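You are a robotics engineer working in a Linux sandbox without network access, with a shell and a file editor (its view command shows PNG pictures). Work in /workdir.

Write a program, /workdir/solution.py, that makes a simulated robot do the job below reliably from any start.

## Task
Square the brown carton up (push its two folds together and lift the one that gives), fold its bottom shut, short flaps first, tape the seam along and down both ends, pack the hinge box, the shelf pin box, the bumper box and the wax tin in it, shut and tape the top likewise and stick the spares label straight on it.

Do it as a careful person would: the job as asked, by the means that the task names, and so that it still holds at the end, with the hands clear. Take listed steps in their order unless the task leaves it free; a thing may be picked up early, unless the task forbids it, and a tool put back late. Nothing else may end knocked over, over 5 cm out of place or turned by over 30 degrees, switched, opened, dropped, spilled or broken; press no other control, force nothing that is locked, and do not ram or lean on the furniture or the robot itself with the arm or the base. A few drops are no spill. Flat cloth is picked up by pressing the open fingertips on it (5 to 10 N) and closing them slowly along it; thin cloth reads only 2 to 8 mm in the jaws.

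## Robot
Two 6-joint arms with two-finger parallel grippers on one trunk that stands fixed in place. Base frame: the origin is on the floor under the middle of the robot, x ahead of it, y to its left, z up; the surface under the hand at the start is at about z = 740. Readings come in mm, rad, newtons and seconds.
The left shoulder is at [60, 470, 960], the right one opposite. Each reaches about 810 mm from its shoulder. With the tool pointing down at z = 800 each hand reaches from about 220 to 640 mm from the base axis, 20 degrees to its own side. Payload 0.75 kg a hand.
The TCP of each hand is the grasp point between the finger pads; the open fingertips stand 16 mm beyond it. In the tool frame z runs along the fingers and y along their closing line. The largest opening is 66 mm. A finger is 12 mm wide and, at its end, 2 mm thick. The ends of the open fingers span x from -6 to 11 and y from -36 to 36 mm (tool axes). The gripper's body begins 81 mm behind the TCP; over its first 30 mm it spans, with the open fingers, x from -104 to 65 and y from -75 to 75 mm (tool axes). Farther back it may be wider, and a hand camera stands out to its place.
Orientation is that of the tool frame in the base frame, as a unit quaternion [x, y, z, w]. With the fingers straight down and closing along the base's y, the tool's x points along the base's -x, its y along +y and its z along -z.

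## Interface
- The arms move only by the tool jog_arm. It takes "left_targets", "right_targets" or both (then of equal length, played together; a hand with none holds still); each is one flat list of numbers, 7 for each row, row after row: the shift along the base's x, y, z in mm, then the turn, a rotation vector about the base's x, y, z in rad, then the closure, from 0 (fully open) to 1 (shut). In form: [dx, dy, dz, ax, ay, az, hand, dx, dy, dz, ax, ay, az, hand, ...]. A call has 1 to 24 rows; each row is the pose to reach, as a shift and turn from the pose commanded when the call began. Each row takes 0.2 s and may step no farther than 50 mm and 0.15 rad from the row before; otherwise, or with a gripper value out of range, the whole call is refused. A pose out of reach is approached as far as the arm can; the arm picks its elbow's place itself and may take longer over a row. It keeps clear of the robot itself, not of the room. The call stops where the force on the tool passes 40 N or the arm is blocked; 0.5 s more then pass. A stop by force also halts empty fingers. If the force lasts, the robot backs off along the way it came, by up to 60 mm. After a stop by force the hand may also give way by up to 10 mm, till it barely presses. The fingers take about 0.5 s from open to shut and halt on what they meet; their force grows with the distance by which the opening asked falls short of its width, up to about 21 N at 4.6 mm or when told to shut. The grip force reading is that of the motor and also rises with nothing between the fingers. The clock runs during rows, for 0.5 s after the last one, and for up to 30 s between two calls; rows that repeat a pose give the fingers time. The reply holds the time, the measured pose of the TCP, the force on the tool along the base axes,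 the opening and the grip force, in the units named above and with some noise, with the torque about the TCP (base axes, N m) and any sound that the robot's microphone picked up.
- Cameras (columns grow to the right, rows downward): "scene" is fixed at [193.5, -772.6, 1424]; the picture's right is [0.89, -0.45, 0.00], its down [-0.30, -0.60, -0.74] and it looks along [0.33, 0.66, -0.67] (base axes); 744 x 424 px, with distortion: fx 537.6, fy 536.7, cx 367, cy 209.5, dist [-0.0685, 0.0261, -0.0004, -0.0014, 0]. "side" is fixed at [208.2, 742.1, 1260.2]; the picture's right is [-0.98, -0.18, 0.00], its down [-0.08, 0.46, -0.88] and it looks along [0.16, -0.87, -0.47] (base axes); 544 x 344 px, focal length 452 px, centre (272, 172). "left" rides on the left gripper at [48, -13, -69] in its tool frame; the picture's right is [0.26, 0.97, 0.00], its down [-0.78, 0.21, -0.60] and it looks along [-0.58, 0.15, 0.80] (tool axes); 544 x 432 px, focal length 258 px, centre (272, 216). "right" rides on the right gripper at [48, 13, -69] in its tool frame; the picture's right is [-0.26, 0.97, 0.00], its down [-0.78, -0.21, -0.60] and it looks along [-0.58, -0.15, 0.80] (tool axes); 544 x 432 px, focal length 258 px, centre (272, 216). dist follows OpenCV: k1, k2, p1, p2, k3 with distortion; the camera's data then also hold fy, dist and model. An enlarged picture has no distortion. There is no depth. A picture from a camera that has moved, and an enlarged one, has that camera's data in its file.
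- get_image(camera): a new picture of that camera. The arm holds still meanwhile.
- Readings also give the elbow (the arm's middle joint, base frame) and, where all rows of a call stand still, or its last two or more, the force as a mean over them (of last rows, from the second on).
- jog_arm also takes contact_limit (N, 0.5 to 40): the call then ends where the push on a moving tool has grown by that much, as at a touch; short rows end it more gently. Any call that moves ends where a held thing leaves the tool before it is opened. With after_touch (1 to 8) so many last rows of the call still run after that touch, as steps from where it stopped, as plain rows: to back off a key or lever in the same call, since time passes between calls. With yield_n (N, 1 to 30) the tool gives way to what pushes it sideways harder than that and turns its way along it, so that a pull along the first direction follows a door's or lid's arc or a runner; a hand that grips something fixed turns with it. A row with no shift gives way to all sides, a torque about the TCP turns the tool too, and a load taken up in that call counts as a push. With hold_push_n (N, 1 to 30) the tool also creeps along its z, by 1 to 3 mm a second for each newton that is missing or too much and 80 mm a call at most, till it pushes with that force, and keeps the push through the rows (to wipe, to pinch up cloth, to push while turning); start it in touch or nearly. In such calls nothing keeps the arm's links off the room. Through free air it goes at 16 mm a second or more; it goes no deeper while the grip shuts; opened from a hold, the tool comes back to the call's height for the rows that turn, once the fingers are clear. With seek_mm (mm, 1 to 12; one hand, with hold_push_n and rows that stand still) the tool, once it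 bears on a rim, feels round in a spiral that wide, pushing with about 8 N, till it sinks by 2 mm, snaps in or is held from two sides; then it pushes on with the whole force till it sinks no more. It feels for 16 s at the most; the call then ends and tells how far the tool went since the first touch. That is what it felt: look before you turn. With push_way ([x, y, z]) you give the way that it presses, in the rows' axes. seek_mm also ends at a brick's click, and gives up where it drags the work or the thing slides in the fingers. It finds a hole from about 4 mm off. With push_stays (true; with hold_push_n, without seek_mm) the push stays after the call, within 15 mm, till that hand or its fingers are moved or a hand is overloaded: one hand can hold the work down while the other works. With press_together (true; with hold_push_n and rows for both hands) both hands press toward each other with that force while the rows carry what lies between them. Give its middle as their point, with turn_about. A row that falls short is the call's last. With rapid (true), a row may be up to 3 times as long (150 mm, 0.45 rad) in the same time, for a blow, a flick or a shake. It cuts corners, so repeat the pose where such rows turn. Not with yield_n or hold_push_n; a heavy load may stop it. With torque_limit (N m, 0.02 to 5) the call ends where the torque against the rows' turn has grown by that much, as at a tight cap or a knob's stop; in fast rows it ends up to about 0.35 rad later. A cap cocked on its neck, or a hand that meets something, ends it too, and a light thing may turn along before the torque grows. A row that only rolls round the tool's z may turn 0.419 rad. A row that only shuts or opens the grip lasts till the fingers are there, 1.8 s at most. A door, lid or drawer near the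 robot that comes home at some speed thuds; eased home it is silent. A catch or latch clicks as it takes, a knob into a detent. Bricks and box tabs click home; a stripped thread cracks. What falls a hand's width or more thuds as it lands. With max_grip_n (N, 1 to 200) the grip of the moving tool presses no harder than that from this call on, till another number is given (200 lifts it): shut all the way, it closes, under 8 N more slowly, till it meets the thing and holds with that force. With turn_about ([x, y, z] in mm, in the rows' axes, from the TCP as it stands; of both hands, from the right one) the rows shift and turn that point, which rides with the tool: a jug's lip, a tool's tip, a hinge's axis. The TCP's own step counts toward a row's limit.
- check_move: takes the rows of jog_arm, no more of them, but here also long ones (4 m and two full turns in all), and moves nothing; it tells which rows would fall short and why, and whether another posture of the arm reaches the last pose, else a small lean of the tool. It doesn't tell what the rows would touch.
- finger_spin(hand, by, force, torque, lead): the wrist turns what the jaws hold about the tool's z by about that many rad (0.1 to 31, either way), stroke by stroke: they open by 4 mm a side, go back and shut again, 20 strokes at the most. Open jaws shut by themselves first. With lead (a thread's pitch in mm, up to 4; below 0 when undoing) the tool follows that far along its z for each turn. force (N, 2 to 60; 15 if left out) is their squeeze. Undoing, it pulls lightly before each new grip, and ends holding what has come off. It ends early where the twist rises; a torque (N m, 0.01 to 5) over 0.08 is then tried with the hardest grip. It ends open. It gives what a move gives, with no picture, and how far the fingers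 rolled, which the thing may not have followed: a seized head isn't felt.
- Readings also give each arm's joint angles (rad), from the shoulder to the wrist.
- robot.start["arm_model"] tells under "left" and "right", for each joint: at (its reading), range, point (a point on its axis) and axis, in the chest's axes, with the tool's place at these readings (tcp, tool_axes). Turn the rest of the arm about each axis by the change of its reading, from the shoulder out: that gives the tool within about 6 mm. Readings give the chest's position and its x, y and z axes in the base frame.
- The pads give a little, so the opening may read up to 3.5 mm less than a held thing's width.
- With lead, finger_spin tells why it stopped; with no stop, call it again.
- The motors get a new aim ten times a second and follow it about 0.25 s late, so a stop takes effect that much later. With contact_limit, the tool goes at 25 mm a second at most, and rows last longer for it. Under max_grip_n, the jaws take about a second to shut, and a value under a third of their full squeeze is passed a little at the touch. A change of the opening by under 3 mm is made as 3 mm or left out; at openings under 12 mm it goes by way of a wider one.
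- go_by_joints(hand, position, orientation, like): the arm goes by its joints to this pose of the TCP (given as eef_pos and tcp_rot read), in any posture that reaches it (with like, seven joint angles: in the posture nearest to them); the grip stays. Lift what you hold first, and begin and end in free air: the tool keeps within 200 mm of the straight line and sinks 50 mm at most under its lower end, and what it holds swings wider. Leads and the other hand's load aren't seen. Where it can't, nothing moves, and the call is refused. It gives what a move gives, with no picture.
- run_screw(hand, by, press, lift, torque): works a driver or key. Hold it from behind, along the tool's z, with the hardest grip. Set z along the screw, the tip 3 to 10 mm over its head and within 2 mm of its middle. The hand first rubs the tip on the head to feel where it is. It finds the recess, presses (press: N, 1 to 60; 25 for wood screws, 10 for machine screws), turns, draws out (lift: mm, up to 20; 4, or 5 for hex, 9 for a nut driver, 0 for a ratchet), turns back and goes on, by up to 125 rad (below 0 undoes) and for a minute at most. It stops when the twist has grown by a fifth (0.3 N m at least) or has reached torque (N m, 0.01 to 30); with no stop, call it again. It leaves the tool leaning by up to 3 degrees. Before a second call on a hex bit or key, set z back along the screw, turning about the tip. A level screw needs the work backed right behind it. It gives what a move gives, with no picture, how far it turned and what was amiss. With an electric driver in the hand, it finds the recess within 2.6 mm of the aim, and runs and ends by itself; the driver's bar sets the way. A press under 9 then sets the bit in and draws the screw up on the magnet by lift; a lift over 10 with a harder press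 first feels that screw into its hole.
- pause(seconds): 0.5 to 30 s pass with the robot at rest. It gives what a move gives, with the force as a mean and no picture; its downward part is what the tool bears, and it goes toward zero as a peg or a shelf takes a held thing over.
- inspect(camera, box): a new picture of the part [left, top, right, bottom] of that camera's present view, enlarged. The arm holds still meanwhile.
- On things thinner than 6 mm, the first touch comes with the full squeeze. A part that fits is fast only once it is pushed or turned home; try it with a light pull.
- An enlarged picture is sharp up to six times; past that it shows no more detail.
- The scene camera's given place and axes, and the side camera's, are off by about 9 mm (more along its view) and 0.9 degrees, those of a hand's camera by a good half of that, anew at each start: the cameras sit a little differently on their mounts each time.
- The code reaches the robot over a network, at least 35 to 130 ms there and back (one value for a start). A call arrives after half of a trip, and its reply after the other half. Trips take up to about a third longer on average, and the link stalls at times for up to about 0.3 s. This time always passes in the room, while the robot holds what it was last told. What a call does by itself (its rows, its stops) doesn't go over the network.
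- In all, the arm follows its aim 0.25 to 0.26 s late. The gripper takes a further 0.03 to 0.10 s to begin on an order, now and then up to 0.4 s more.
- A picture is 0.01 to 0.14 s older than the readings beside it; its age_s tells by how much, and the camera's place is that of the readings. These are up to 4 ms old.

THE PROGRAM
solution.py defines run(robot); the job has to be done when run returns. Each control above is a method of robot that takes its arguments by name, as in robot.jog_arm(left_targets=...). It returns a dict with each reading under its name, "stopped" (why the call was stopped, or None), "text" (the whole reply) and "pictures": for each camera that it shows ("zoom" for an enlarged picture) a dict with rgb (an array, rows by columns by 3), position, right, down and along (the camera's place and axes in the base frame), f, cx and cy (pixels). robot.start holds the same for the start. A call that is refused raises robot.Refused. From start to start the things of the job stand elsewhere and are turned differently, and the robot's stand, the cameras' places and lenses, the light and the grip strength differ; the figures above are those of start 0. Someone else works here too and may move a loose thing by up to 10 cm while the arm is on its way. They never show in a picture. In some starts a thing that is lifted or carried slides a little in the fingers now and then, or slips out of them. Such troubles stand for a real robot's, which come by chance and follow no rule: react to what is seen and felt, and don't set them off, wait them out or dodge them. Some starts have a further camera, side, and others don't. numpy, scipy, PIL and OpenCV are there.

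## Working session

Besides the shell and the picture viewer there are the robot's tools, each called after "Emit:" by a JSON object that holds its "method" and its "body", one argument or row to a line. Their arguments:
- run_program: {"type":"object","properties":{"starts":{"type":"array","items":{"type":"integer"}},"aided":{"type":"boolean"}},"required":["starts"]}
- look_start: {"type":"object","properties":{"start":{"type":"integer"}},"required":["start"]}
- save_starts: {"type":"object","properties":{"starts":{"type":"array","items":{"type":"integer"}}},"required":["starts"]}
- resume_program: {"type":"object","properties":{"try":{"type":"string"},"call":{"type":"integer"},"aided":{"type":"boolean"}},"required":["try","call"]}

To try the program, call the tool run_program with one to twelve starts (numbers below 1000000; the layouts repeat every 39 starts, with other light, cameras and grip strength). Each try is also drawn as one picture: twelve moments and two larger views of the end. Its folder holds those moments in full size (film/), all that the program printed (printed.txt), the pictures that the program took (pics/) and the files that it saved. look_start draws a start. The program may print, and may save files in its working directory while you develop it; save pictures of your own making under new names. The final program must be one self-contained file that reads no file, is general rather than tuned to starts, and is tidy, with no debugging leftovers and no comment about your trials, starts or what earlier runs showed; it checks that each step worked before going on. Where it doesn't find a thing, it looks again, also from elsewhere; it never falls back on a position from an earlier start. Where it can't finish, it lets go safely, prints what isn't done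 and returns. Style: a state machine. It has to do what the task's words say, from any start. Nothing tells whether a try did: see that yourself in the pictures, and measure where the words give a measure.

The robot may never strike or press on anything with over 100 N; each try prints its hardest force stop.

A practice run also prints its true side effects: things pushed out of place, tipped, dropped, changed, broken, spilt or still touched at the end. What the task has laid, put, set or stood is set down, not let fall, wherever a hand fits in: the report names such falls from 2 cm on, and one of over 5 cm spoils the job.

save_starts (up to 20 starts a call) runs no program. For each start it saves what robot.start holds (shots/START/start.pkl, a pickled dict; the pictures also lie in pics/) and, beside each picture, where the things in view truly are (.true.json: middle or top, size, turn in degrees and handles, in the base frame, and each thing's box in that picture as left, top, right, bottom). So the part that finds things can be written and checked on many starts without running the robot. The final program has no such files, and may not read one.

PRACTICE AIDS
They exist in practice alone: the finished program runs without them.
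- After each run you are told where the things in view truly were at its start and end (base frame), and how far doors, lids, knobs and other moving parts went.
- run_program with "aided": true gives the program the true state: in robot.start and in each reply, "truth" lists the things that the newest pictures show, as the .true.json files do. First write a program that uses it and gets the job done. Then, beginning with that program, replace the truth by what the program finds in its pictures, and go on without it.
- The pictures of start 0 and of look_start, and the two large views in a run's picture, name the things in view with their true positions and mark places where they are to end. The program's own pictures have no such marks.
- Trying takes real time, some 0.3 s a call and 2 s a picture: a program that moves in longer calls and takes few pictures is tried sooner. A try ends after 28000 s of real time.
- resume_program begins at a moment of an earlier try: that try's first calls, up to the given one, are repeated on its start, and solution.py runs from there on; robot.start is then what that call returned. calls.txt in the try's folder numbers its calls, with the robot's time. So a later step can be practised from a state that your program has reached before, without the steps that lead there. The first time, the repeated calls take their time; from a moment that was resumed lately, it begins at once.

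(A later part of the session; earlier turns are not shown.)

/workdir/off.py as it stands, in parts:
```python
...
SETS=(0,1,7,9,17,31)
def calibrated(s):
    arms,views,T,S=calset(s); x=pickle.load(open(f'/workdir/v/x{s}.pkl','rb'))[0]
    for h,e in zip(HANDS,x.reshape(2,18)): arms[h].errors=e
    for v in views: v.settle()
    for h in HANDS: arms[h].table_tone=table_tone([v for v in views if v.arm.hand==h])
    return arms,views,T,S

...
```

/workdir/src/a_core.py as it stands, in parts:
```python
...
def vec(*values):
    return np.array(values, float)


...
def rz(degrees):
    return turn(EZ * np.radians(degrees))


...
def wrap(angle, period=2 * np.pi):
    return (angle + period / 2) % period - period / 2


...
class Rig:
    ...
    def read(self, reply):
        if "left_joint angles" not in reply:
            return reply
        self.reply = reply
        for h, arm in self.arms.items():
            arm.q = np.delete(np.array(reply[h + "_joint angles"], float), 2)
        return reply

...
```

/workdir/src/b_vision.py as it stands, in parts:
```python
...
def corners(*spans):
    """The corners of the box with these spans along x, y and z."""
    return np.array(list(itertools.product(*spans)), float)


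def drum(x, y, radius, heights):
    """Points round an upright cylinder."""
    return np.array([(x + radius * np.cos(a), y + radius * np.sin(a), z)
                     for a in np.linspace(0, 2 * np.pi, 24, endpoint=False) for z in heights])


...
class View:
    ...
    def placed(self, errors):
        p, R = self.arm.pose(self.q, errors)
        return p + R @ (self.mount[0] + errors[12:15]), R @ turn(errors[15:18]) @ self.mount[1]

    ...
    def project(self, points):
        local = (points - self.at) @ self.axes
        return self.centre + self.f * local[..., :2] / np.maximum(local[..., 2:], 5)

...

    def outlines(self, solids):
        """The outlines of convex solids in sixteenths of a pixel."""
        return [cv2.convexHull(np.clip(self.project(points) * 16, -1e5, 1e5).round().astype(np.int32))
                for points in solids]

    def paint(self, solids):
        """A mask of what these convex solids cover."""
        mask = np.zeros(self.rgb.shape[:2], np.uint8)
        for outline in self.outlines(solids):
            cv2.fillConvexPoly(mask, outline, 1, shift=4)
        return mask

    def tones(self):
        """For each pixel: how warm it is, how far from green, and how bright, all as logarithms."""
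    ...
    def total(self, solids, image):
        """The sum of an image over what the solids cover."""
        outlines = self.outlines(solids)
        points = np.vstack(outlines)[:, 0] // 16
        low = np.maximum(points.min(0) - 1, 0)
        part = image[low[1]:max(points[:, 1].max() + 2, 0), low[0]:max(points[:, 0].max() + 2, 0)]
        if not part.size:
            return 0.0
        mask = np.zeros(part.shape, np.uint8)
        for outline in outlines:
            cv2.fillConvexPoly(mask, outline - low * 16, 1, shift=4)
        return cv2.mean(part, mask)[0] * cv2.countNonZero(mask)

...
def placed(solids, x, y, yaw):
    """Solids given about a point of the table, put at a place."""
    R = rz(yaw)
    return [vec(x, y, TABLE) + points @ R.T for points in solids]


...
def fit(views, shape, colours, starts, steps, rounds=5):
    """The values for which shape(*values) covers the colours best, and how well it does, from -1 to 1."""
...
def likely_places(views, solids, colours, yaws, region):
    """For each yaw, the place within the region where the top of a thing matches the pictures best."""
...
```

View /workdir/v/a.png

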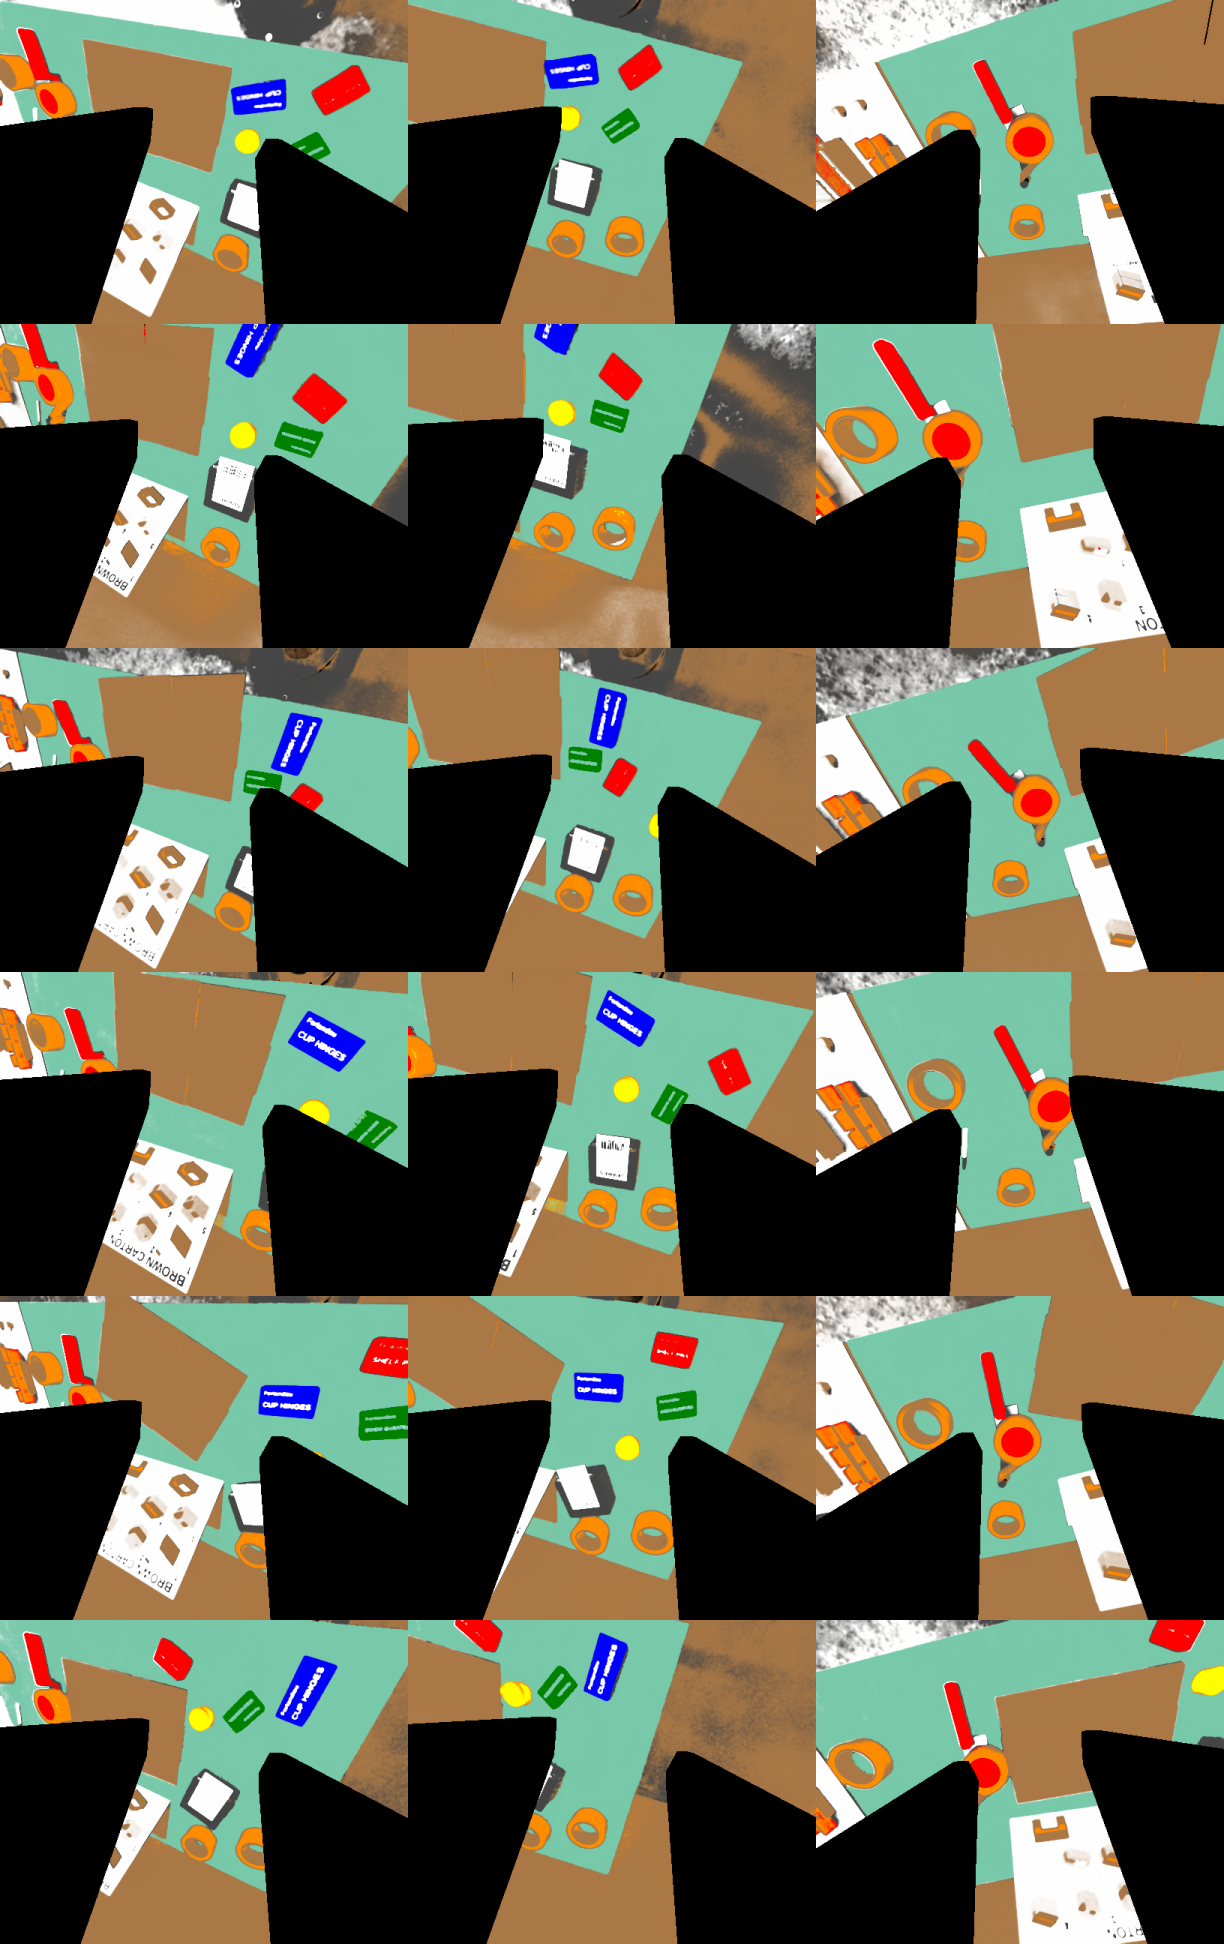

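```bash
cd /workdir && python3 - <<'E'
s=open('src/b_vision.py').read()
a=s.index('    def outlines('); b=s.index('    def paint(')
s=s[:a]+'''    def outlines(self, solids):
        """The outlines of convex solids, as far as they are in front of the camera, in sixteenths of a pixel."""
        for points in solids:
            depth = (points - self.at) @ self.axes[:, 2] - 10
            if depth.max() <= 0:
                continue
            if depth.min() < 0:
                near, far = points[depth <= 0], points[depth > 0, None]
                share = depth[depth > 0, None] / (depth[depth > 0, None] - depth[depth <= 0])
                points = np.vstack([far[:, 0], (far + share[..., None] * (near - far)).reshape(-1, 3)])
            yield cv2.convexHull((self.project(points) * 16).round().astype(np.int32))

'''+s[b:]
s=s.replace('''        outlines = self.outlines(solids)
''','''        outlines = list(self.outlines(solids))
        if not outlines:
            return 0.0
''')
open('src/b_vision.py','w').write(s)
E
cat > t2.py <<'E'
from off import *
def block(l,w,h): return [corners((-l/2,l/2),(-w/2,w/2),(0,h))]
TH={'hinge box':(block(100,52,40),(('blue',),('white',)),180),'shelf pin box':(block(70,45,30),(('red',),('white',)),180),'bumper box':(block(75,48,25),(('green',),('white',)),180),'wax tin':([drum(0,0,27,(0,34))],(('yellow',),('dark',)),1)}
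def flat(a=136.5,l=205,r=205): return [np.vstack([corners((-a,a),(l,),(0,7)),corners((-a,a),(35,),(0,14)),corners((-a,a),(-r,),(5,14))])]
def gun(u0=-153.5,u1=-33.5,v0=-29,v1=-5,z0=12,z1=46,x=38.5,y=7.5,r=38,z=55): return [corners((u0,u1),(v0,v1),(z0,z1)),drum(x,y,r,(z,))]
for s in SETS:
    arms,views,T,S=calibrated(s); vs=[views[k] for k in (0,9,10,19)]; o=[]; t=time.time()
    for n,(sol,col,per) in TH.items():
        x,q=fit(vs,lambda *v:placed(sol,*v),col,likely_places(vs,sol,col,range(0,per,15),((180,-300),(700,520))),(4,4,6*(per>1)))
        o.append((n[:3],(x[:2]-T[n]['centre'][:2]).round(1).tolist(),round(float(wrap(x[2]-T[n]['yaw'],per)),1),round(q,2)))
    print(s,*o,round(time.time()-t,1)); t=time.time()
    col=(('card',),('dark',)); c=T['brown carton']; cc=vec(*c['centre'][:2])+85*rz(c['yaw'])[:2,0]
    x,q=fit(vs,lambda *v:placed(flat(),*v),col,likely_places(vs,flat(),col,range(-45,46,6),((280,-450),(620,0))),(4,4,3))
    print('  flat',x[:2]-cc,round(x[2]-c['yaw']-90,1),round(q,2),round(time.time()-t,1),fit(views,lambda x,y,w,a,l:placed(flat(a,l,l),x,y,w),col,[(*x,136,205)],(2,2,1,2,2))[0]-(*cc,c['yaw']+90,0,0))
    col=(('red',),()); c=T['red tape gun']; tr=(*c['centre'][:2],c['yaw'])
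    x,q=fit(vs,lambda *v:placed(gun(),*v),col,likely_places(vs,gun(),col,range(-45,46,6),((280,-750),(640,-300))),(4,4,3))
    print('  gun',x-tr,round(q,2),fit(views,lambda *v:placed(gun(*v),*tr),col,[gun.__defaults__],[3]*10)[0])
    col=(('white',),()); c=T['spares label']; tr=(*c['centre'][:2],c['yaw']+90); lab=[corners((-57,57),(-38,38),(75,))]
    x,q=fit(vs,lambda *v:placed(lab,*v),col,[tr],(4,4,3))
    print('  label',x-tr,round(q,2),fit(views,lambda x,y,w,a,b,z:placed([corners((-a,a),(-b,b),(z,))],x,y,w),col,[(*tr,57,38,75)],[2]*6)[0]-(*tr,0,0,0))
E
python3 t2.py
```

```text
0 ('hin', [2.2, 1.0], 1.0, 0.9) ('she', [0.2, 2.0], 0.8, 0.97) ('bum', [1.0, 3.0], 0.2, 0.71) ('wax', [4.8, 2.5], 0.0, 0.74) 0.9
  flat [4.5 2.5] 0.4 0.97 0.1 [  3.6   2.6   0.8 134.5 202.9]
  gun [7.5 3.  2.8] 0.76 [-141.5  -16.2  -26.    -6.9   18.    45.8   43.    11.2   36.5   56.5]
  label [2.5 3.  0.9] 1.0 [ 1.2  4.2  0.5 57.8 38.2 76.2]
1 ('hin', [1.2, -2.5], 2.0, 0.92) ('she', [3.0, -0.2], -0.2, 0.97) ('bum', [4.0, -1.0], 0.0, 0.66) ('wax', [41.0, 435.5], 0.0, 0.96) 0.9
  flat [1.5 0. ] 0.0 0.98 0.1 [  1.4  -0.9   0.  135.5 203. ]
  gun [2.5 0.  2. ] 0.74 [-149.2  -22.4  -28.4  -10.1   15.    43.4   37.2    8.2   36.9   54.2]
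  label [ 3.  -1.8  0.6] 0.96 [ 2.6 -1.4 -0.1 57.6 38.2 76. ]
7 ('hin', [-1.5, 1.0], 0.0, 0.9) ('she', [-1.0, 1.0], 0.4, 0.94) ('bum', [-0.8, 2.2], 0.0, 0.58) ('wax', [-34.0, 212.5], 0.0, 0.7) 0.8
  flat [-3.3  0.2] 0.4 0.97 0.1 [ -5.5  -0.7   0.1 136.5 202. ]
  gun [0.  4.2 2.2] 0.7 [-148.8  -27.9  -24.3   -5.8   12.    41.7   36.6   12.    35.    50.9]
  label [-3.  2.  0.] 0.98 [-0.5  1.2  0.5 57.  37.9 71.5]
9 ('hin', [2.8, 1.5], 0.5, 0.91) ('she', [2.5, 3.0], 0.9, 0.94) ('bum', [3.8, 2.5], -1.0, 0.6) ('wax', [7.2, 3.0], 0.0, 0.81) 0.8
  flat [5.  1.9] 0.1 0.97 0.1 [  5.1   0.4   0.6 134.5 203. ]
  gun [4.  2.8 1.5] 0.75 [-144.1  -18.7  -28.2   -8.2   15.9   44.5   40.9    9.4   36.5   55.8]
  label [3.5 2.  0. ] 0.89 [ 2.6  2.5  0.  57.5 38.  77. ]
17 ('hin', [-2.2, 0.8], 0.1, 0.92) ('she', [-2.8, 1.2], -0.1, 0.96) ('bum', [-2.8, 1.0], 0.2, 0.67) ('wax', [0.0, 1.2], 0.0, 0.77) 0.9
  flat [-2.3  0.5] -0.2 0.97 0.1 [ -4.    1.1   0.4 133.8 202.2]
  gun [-2.5  3.5  2. ] 0.78 [-152.4  -26.9  -26.8   -7.2   12.8   41.3   34.4    9.2   36.9   50.9]
  label [-4.   1.  -0.6] 1.0 [-3.1  0.2 -0.6 57.  38.2 73.8]
31 ('hin', [0.5, 0.5], 0.0, 0.89) ('she', [0.0, 0.5], -0.8, 0.91) ('bum', [1.8, -0.5], 0.0, 0.51) ('wax', [0.0, 1.0], 0.0, 0.62) 0.8
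  flat [ 1.9 -1.9] 0.4 0.97 0.1 [ -0.3  -0.7   0.4 134.  203. ]
  gun [-1.5  0.5  1.2] 0.76 [-151.8  -27.1  -27.5   -9.1   16.9   44.5   34.9    9.6   36.5   55.6]
  label [ 1.  -1.   0.8] 0.99 [ 0.  -0.5 -0.5 58.  38.5 77. ]
```

```bash
cd /workdir && python3 lay2.py 0 20 && cp v/a.png v/b.png && python3 lay2.py 20 39
```

```text
(no output)
```

View /workdir/v/b.png

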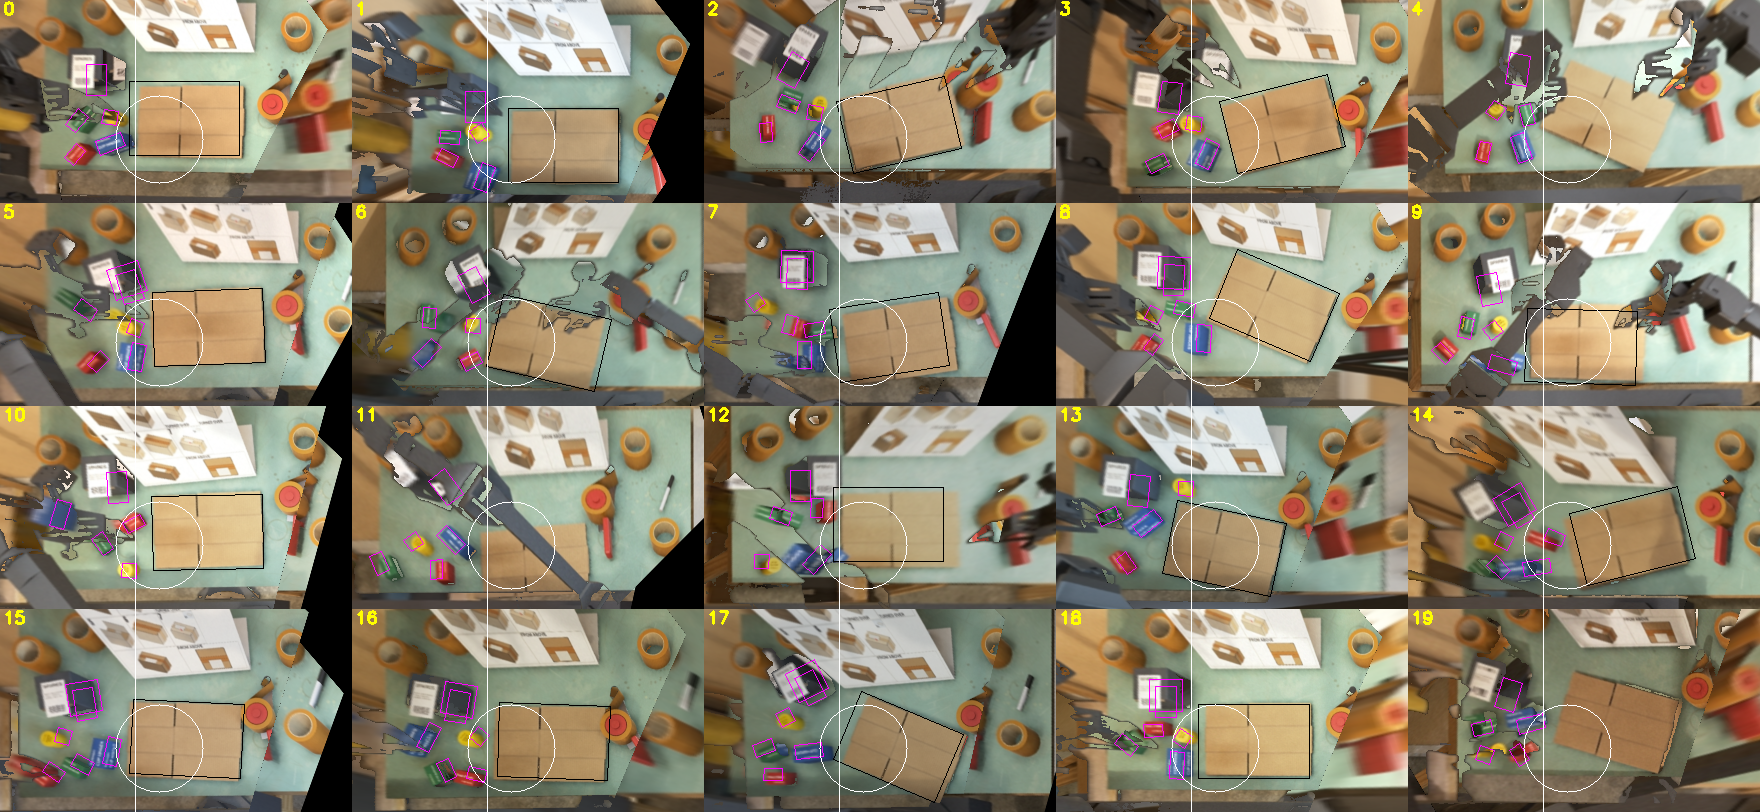

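View /workdir/v/a.png

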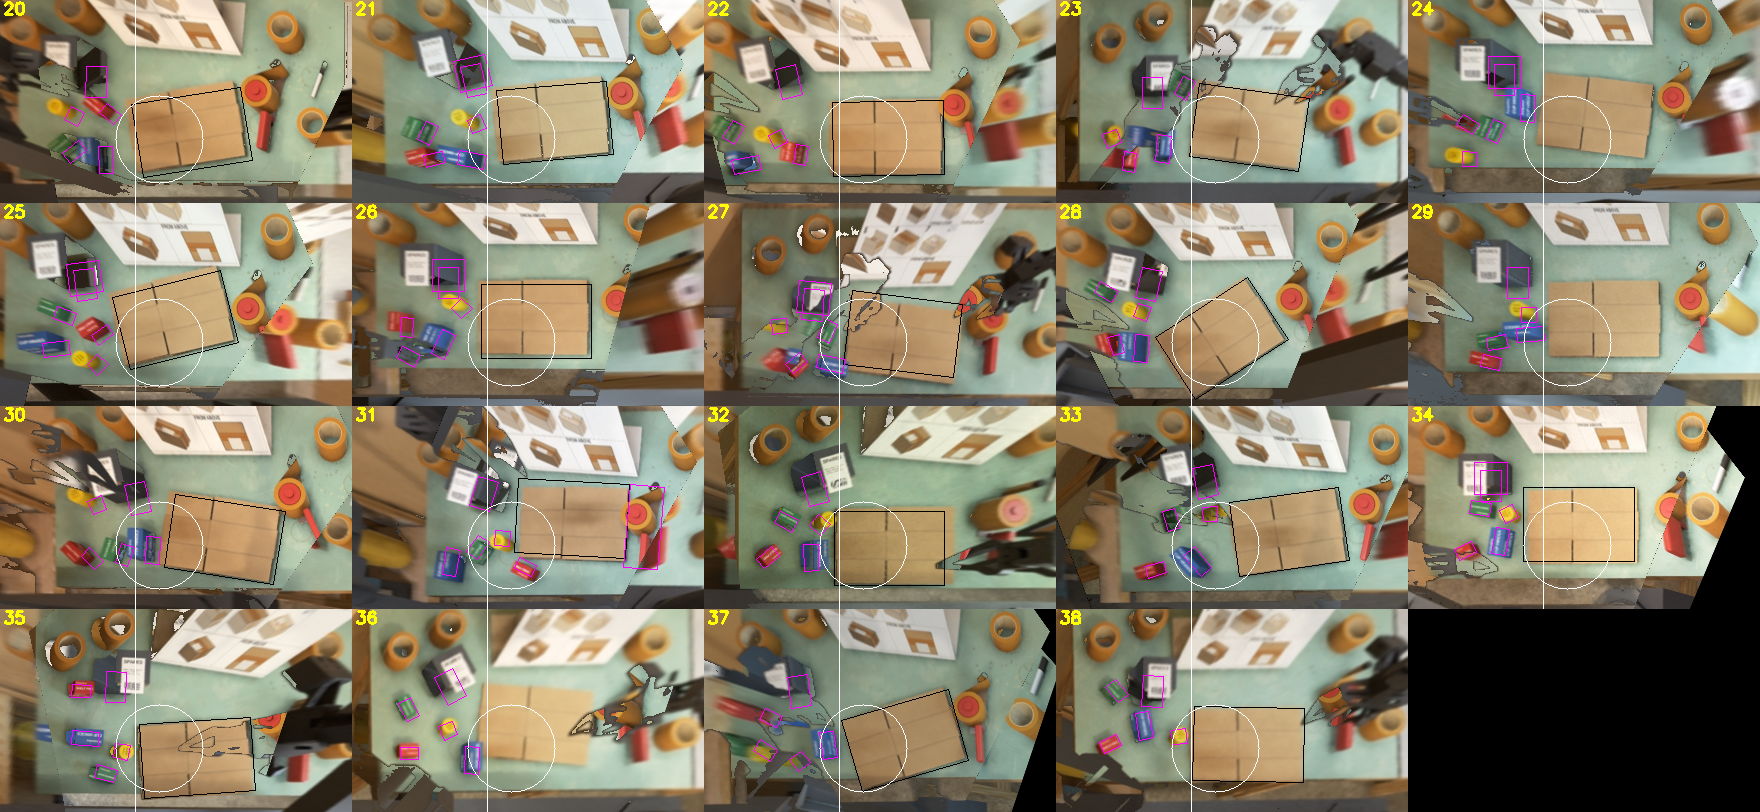

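```bash
cd /workdir && cut -c1-190 runs/027_start0/printed.txt | head -40; echo; cut -c1-190 runs/028_start0/printed.txt | head -40; cut -c1-150 runs/076_start0/printed.txt | head -30; grep -n "def comp" -A12 lib0.py; cat dry.py; ls runs/028_start0 runs/028_start0/pics
```

```text
 L [461.1  41.4 764. ] [-5.9  4.9  1.6] R [ 459.8 -405.   761.1] [ 0.8 -1.6  0.9] w 2.0 ([460.0, -98.0, 742.0], -90.0, 0)
 L [459.6  33.7 765.2] [-7.5 12.   6.4] R [ 461.2 -404.1  760.7] [ 6.5 -8.1 -0.2] w 2.0 ([460.0, -97.0, 742.0], -90.0, 0)
 L [459.9  34.  765. ] [ 1.8  2.  12.9] R [ 457.6 -403.7  772.1] [ 4.6 -6.6 -4.7] w 2.0 ([460.0, -97.0, 744.0], -90.0, 1)
 L [459.8  34.8 764.8] [ 4.8  1.4 11.4] R [ 458.5 -402.7  777.8] [ 0.  -9.6 -3.9] w 2.0 ([460.0, -97.0, 746.0], -90.0, 2)
 L [458.9  36.2 764.9] [6.2 2.8 9.5] R [ 459.2 -401.2  780. ] [  0.3 -10.7  -4. ] w 2.0 ([460.0, -95.0, 746.0], -90.0, 2)
 L [458.2  37.4 765.1] [ 2.1  8.  10.9] R [ 460.5 -399.7  780.7] [  1.2 -14.6  -1.4] w 2.0 ([460.0, -94.0, 747.0], -89.0, 2)
 L [458.2  37.8 765.2] [ 3.1 10.  11.6] R [ 461.3 -398.4  781.1] [  0.  -17.   -1.6] w 7.8 ([460.0, -94.0, 742.0], -89.0, 0)
F 17
15 L [458.5  37.9 765.5] [ 2.4 11.6 12.5] R [ 463.3 -393.8  802.2] [  1.6 -12.3  -2.7] w 15.3 ([460.0, -94.0, 742.0], -89.0, 0)
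25 L [458.5  39.  765.6] [1.8 1.1 9.1] R [ 460.4 -383.2  831. ] [ 0.2 -5.9 -2.2] w 25.5 ([460.0, -94.0, 742.0], -89.0, 0)
35 L [458.7  39.4 765.7] [0.9 2.3 9.5] R [ 459.7 -375.4  854.4] [ 0.5 -5.2 -2.9] w 26.3 ([460.0, -93.0, 748.0], -89.0, 3)
45 L [459.4  40.5 766.8] [-0.2  4.6 11. ] R [ 461.  -353.8  877.4] [ 0.1 -4.5 -3.8] w 40.7 ([461.0, -94.0, 744.0], -89.0, 1)
55 L [460.   41.1 767.5] [ 0.   4.8 12.5] R [ 461.1 -327.9  897.3] [-2.1 -3.  -1.2] w 53.8 ([463.0, -95.0, 742.0], -89.0, 0)
65 L [460.6  41.6 767.8] [-2.2  5.9 10.3] R [ 459.8 -300.8  918.8] [-3.6 -4.7 -0.9] w 63.8 ([463.0, -97.0, 744.0], -89.0, 1)
75 L [456.8  42.2 760.4] [1.1 2.  5.2] R [ 458.8 -270.8  928.3] [-6.3 -5.4 -1. ] w 76.2 ([464.0, -100.0, 743.0], -89.0, 0)
85 L [445.3  85.9 777.7] [ 6.1 -4.9 -4. ] R [ 457.8 -238.5  932.9] [-6.2 -6.2  0. ] w 66.8 ([457.0, -51.0, 747.0], -87.0, 2)
95 L [448.7 142.4 870. ] [ 5.8 -3.7 -1.2] R [ 459.8 -211.8  933.5] [-7.1 -7.6 -0.1] w 76.8 ([458.0, -48.0, 744.0], -86.0, 1)
105 L [447.6 143.  869.9] [ 6.2 -4.4 -2.8] R [ 460.2 -181.8  931.6] [-7.3 -6.8  3.2] w 88.3 ([459.0, -48.0, 742.0], -86.0, 0)
115 L [447.6 143.  870. ] [ 5.1 -3.6 -2.8] R [ 458.3 -149.6  930.3] [-6.4 -6.3 11.5] w 99.1 ([459.0, -48.0, 742.0], -86.0, 0)
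125 L [447.5 143.1 870. ] [ 5.7 -2.9 -3.3] R [ 455.3 -120.2  909.6] [-6.8 -6.9  4.6] w 120.8 ([463.0, -82.0, 742.0], -91.0, 0)
Traceback (most recent call last):
  File "solution.py", line 225, in run
    a,e=pose(prev),pose(th); d={Rt:(e[0]-a[0],rotv(e[1]@a[1].T))}
                   ~~~~^^^^
  File "solution.py", line 221, in pose
    dp,dw=comp(Rt,ik(Rt,p,Rr,b.q(Rt)),Y@V(0,Fd,0))
          ~~~~^^^^^^^^^^^^^^^^^^^^^^^^^^^^^^^^^^^^
  File "solution.py", line 121, in comp
    J=jac(h,q); d=J@((J[:3].T@F)/KQ); return d[:3]*1000,d[3:]
  File "solution.py", line 115, in jac
    if len(q)==7: q=q[[0,1,3,4,5,6]]
       ~~~^^^
TypeError: len() of unsized object

15 L [458.2  38.2 765.2] [ 1.7 11.4 13.1] R [ 462.  -393.8  802.1] [  0.  -14.1  -2.4] w 15.1 ([460.0, -94.0, 742.0], -89.0, 0)
25 L [458.2  38.8 765.4] [ 0.6 11.6 13.6] R [ 461.4 -382.8  831.6] [  0.1 -10.4  -1.7] w 25.8 ([460.0, -94.0, 742.0], -89.0, 0)
35 L [458.7  39.6 766.3] [ 1.8  7.8 11.4] R [ 460.2 -369.2  855.6] [ 0.3 -7.2 -2.9] w 35.1 ([460.0, -94.0, 742.0], -89.0, 0)
45 L [459.3  40.2 766.9] [ 1.3  8.8 11.6] R [ 460.6 -350.4  879.1] [-1.4 -6.9 -0.2] w 45.5 ([461.0, -95.0, 742.0], -89.0, 0)
55 L [460.2  40.4 767.3] [ 0.6  9.  12.1] R [ 460.9 -328.4  899. ] [-1.3 -7.5  2.8] w 55.8 ([461.0, -96.0, 742.0], -89.0, 0)
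65 L [459.3  42.3 763.9] [1.2 8.  5.4] R [ 459.3 -299.8  916. ] [-0.5 -6.1  3.5] w 67.5 ([462.0, -98.0, 742.0], -90.0, 0)
75 L [453.8  39.  760.7] [0.7 4.8 4.1] R [ 455.6 -261.5  928.4] [-2.3 -3.7  3.5] w 83.2 ([462.0, -103.0, 742.0], -91.0, 0)
85 L [449.8  35.  760.5] [1.8 5.1 3.2] R [ 451.2 -232.4  930.5] [-6.9 -6.8 -0.7] w 103.7 ([460.0, -140.0, 743.0], -91.0, 0)
95 L [449.8  34.9 760.4] [0.1 4.1 5. ] R [ 442.6 -189.3  931.4] [-5.4 -3.1  0.9] w 106.9 ([456.0, -165.0, 742.0], -93.0, 0)
dn L [442.2  27.5 760.6] [-0.6  0.9  3.1] R [ 443.9 -176.3  927. ] [-4.7 -2.5  3.9] w 111.2 ([456.0, -165.0, 742.0], -93.0, 0)
dn L [442.4  27.8 760.3] [-0.8  1.9  3.5] R [ 446.6 -171.7  920.7] [-6.  -4.5  4.6] w 118.6 ([458.0, -176.0, 744.0], -92.0, 1)
dn L [442.4  27.8 760.3] [-0.9  2.   4.3] R [ 447.9 -166.4  910.7] [-2.7 -2.4  4.3] w 128.7 ([458.0, -190.0, 749.0], -92.0, 3)
dn L [442.5  27.8 760.3] [0.3 1.6 3. ] R [ 449.  -162.9  903.3] [ 0.2 -3.9  8.7] w 135.0 ([459.0, -198.0, 752.0], -92.0, 5)
dn L [442.6  27.9 760.2] [0.9 1.8 0.9] R [ 449.9 -161.8  902.7] [-3.3 -6.6 16.9] w 135.0 ([459.0, -197.0, 752.0], -92.0, 5)
dn L [442.9  27.9 760.2] [1.  1.1 0.1] R [ 450.9 -161.   902.5] [ -6.6 -10.1  25.2] w 135.0 ([460.0, -196.0, 752.0], -92.0, 5)
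dn L [443.1  27.9 760.1] [0.6 1.8 0.7] R [ 451.8 -160.4  902.3] [-10.6 -13.7  31.2] w 135.0 ([461.0, -196.0, 751.0], -92.0, 5)
STOP stopped in row 2 (right hand): the force on the tool passed its limit at 42 N (the reading
dn L [443.1  27.8 760.5] [-3.1  2.9  3.4] R [ 452.2 -162.6  903.4] [-3.4 -4.3  4.1] w 135.0 ([462.0, -197.0, 752.0], -91.0, 5)
rel L [442.9  27.7 760.6] [-2.8  2.5  3.5] R [ 453.7 -195.5  914.2] [6.8 2.8 0.4] w 121.7 ([464.0, -210.0, 742.0], -91.0, 0)
rel L [442.8  27.7 760.6] [-3.4  2.4  1.8] R [ 453.1 -233.3  931.8] [4.8 3.4 0.7] w 107.5 ([464.0, -210.0, 742.0], -91.0, 0)
rel L [442.8  27.7 760.6] [-3.2  2.1  2.1] R [ 455.8 -277.1  945.4] [ 7.1  2.4 -1.2] w 90.6 ([465.0, -210.0, 742.0], -90.0, 0)
rel L [442.8  27.7 760.7] [-0.8  1.9  0.8] R [ 456.1 -317.7  958.5] [ 3.8  0.6 -1.6] w 87.3 ([465.0, -210.0, 742.0], -90.0, 0)
rel L [442.8  27.7 760.7] [-1.3  1.5  1.6] R [ 454.7 -355.5  973.7] [ 0.2  0.3 -2.6] w 87.3 ([465.0, -210.0, 742.0], -90.0, 0)
left 0.43 [ 0.8  0.6  2.2 -0.6 -1.1 -0.6] [ 0.6  0.8  1.7 -1.3 -1.2  1.4]
right 0.37 [ 0.1  0.4  2.5 -1.3 -1.3 -0.6] [-0.   0.7  2.1 -1.7 -1.5  1.2]
in l[324, 29, 874] F[-2, 12, 3] r[323, -251, 875] F[-3, -11, 5] C[267, -112, 876] y-91 t90 bBf=90 fBf=90 ftf=2 lBf=92 lw=92 rBf=97 
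90 l[380, 12, 869] F[-5, 13, 1] r[380, -268, 873] F[-6, -9, 3] C[379, -130, 923] y-91 t179 bBf=90 fBf=90 lBf=92 lw=92 rBf=96 
down l[383, 12, 860] F[-6, 17, 9] r[382, -269, 861] F[-5, -12, 8] C[381, -131, 915] y-91 t180 bBf=90 fBf=90 lBf=92 lw=92 rBf=96 
out l[380, 31, 853] F[5, -3, -4] r[385, -293, 857] F[-4, 1, 3] C[382, -133, 915] y-92 t180 bBf=90 fBf=90 lBf=92 lw=92 rBf=96 
[ 385. -130.  829.] [ 382.5 -130.   828.5]
left 0.36 [ 0.8  0.8  2.  -0.5 -1.2 -1.3] [ 0.6  0.9  1.7 -1.1 -1.1  0.7]
right 0.34 [-0.   0.7  2.4 -1.3 -1.5 -1.3] [-0.   0.7  2.  -1.6 -1.3  0.6]
in l[367, 15, 852] F[-3, 16, 21] r[356, -266, 847] F[1, -7, 1] C[381, -129, 916] y-92 t180 bBf=90 fBf=90 lBf=91 lw=92 rBf=96 
180 l[401, 16, 818] F[-6, 11, 5] r[402, -265, 832] F[-4, -6, 3] C[465, -128, 804] y-89 t92 bBf=90 fBf=90 lBf=91 lw=92 rBf=95 
down l[412, 16, 819] F[-3, 13, 17] r[404, -266, 816] F[-2, -5, 4] C[471, -128, 795] y-91 t90 bBf=90 fBf=90 lBf=91 lw=92 rBf=94 
out l[408, 39, 805] F[4, -5, 0] r[406, -293, 815] F[-1, 1, 0] C[473, -130, 792] y-92 t90 bBf=90 fBf=90 lBf=91 lw=92 rBf=94 
[ 385.  -130.   792.5] [ 386.  -123.5  792. ]
(array([ 386. , -123.5,  792. ]), array([[ 1.,  0.,  0.],
       [-0.,  1.,  0.],
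       [ 0.,  0.,  1.]]))
120:def comp(h,q,F):
121-    J=jac(h,q); d=J@((J[:3].T@F)/KQ); return d[:3]*1000,d[3:]
122-def nudge(b,d,n=1,hold=1,**kw):
123-    a={}
124-    n=max([n]+[int(np.ceil(max(np.linalg.norm(dp)/40,np.linalg.norm(dw)/.12))) for dp,dw in d.values()])
125-    for h,(dp,dw) in d.items():
126-        rows=[]
127-        for i in list(range(1,n+1))+[n]*hold: rows+=[*(dp*i/n),*(dw*i/n),b.g[h]]
128-        a[h+'_targets']=[float(x) for x in rows]
129-    r=b.up(b.r.jog_arm(**a,**kw))
130-    if r['stopped']: print('STOP',r['stopped'][:90])
131-    return r
132-def brief(b,tag=''):
# dry.py RUN [index from end]: run solution.py with ideal kinematics from a logged state
import sys,glob,pickle
g={}; exec(open('solution.py').read(),g); g['DRY']=True
f=glob.glob('runs/%s*/**/log.pkl'%sys.argv[1],recursive=True)[0]
st=pickle.load(open(f,'rb'))[int(sys.argv[2]) if len(sys.argv)>2 else -1]
class Fake:
    start=st
    def pause(s,**k): return {}
D=g['Dev']
def follow(s,tracks,forces=None,free=True,rest=1,**o):
    for h,Q in tracks.items():
        a=s.arms[h]; m=a.margin(Q)
        if m<0.1: print('   margin',h,round(m,2),Q[-1])
        a.q=g['np'].array(Q[-1]); a.goal=a.command=a.q
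D.follow=follow; D.play=lambda s,*a,**k:None; D.pic=D.zoom=lambda s,*a:None
if len(sys.argv)<4: D.pr=lambda *a,**k:None
g['run'](Fake()); print('dry ok')
runs/028_start0:
calls.txt
film
film.png
pics
printed.txt
solution.py

runs/028_start0/pics:
037_scene.json
037_scene.png
038_side.json
038_side.png
```

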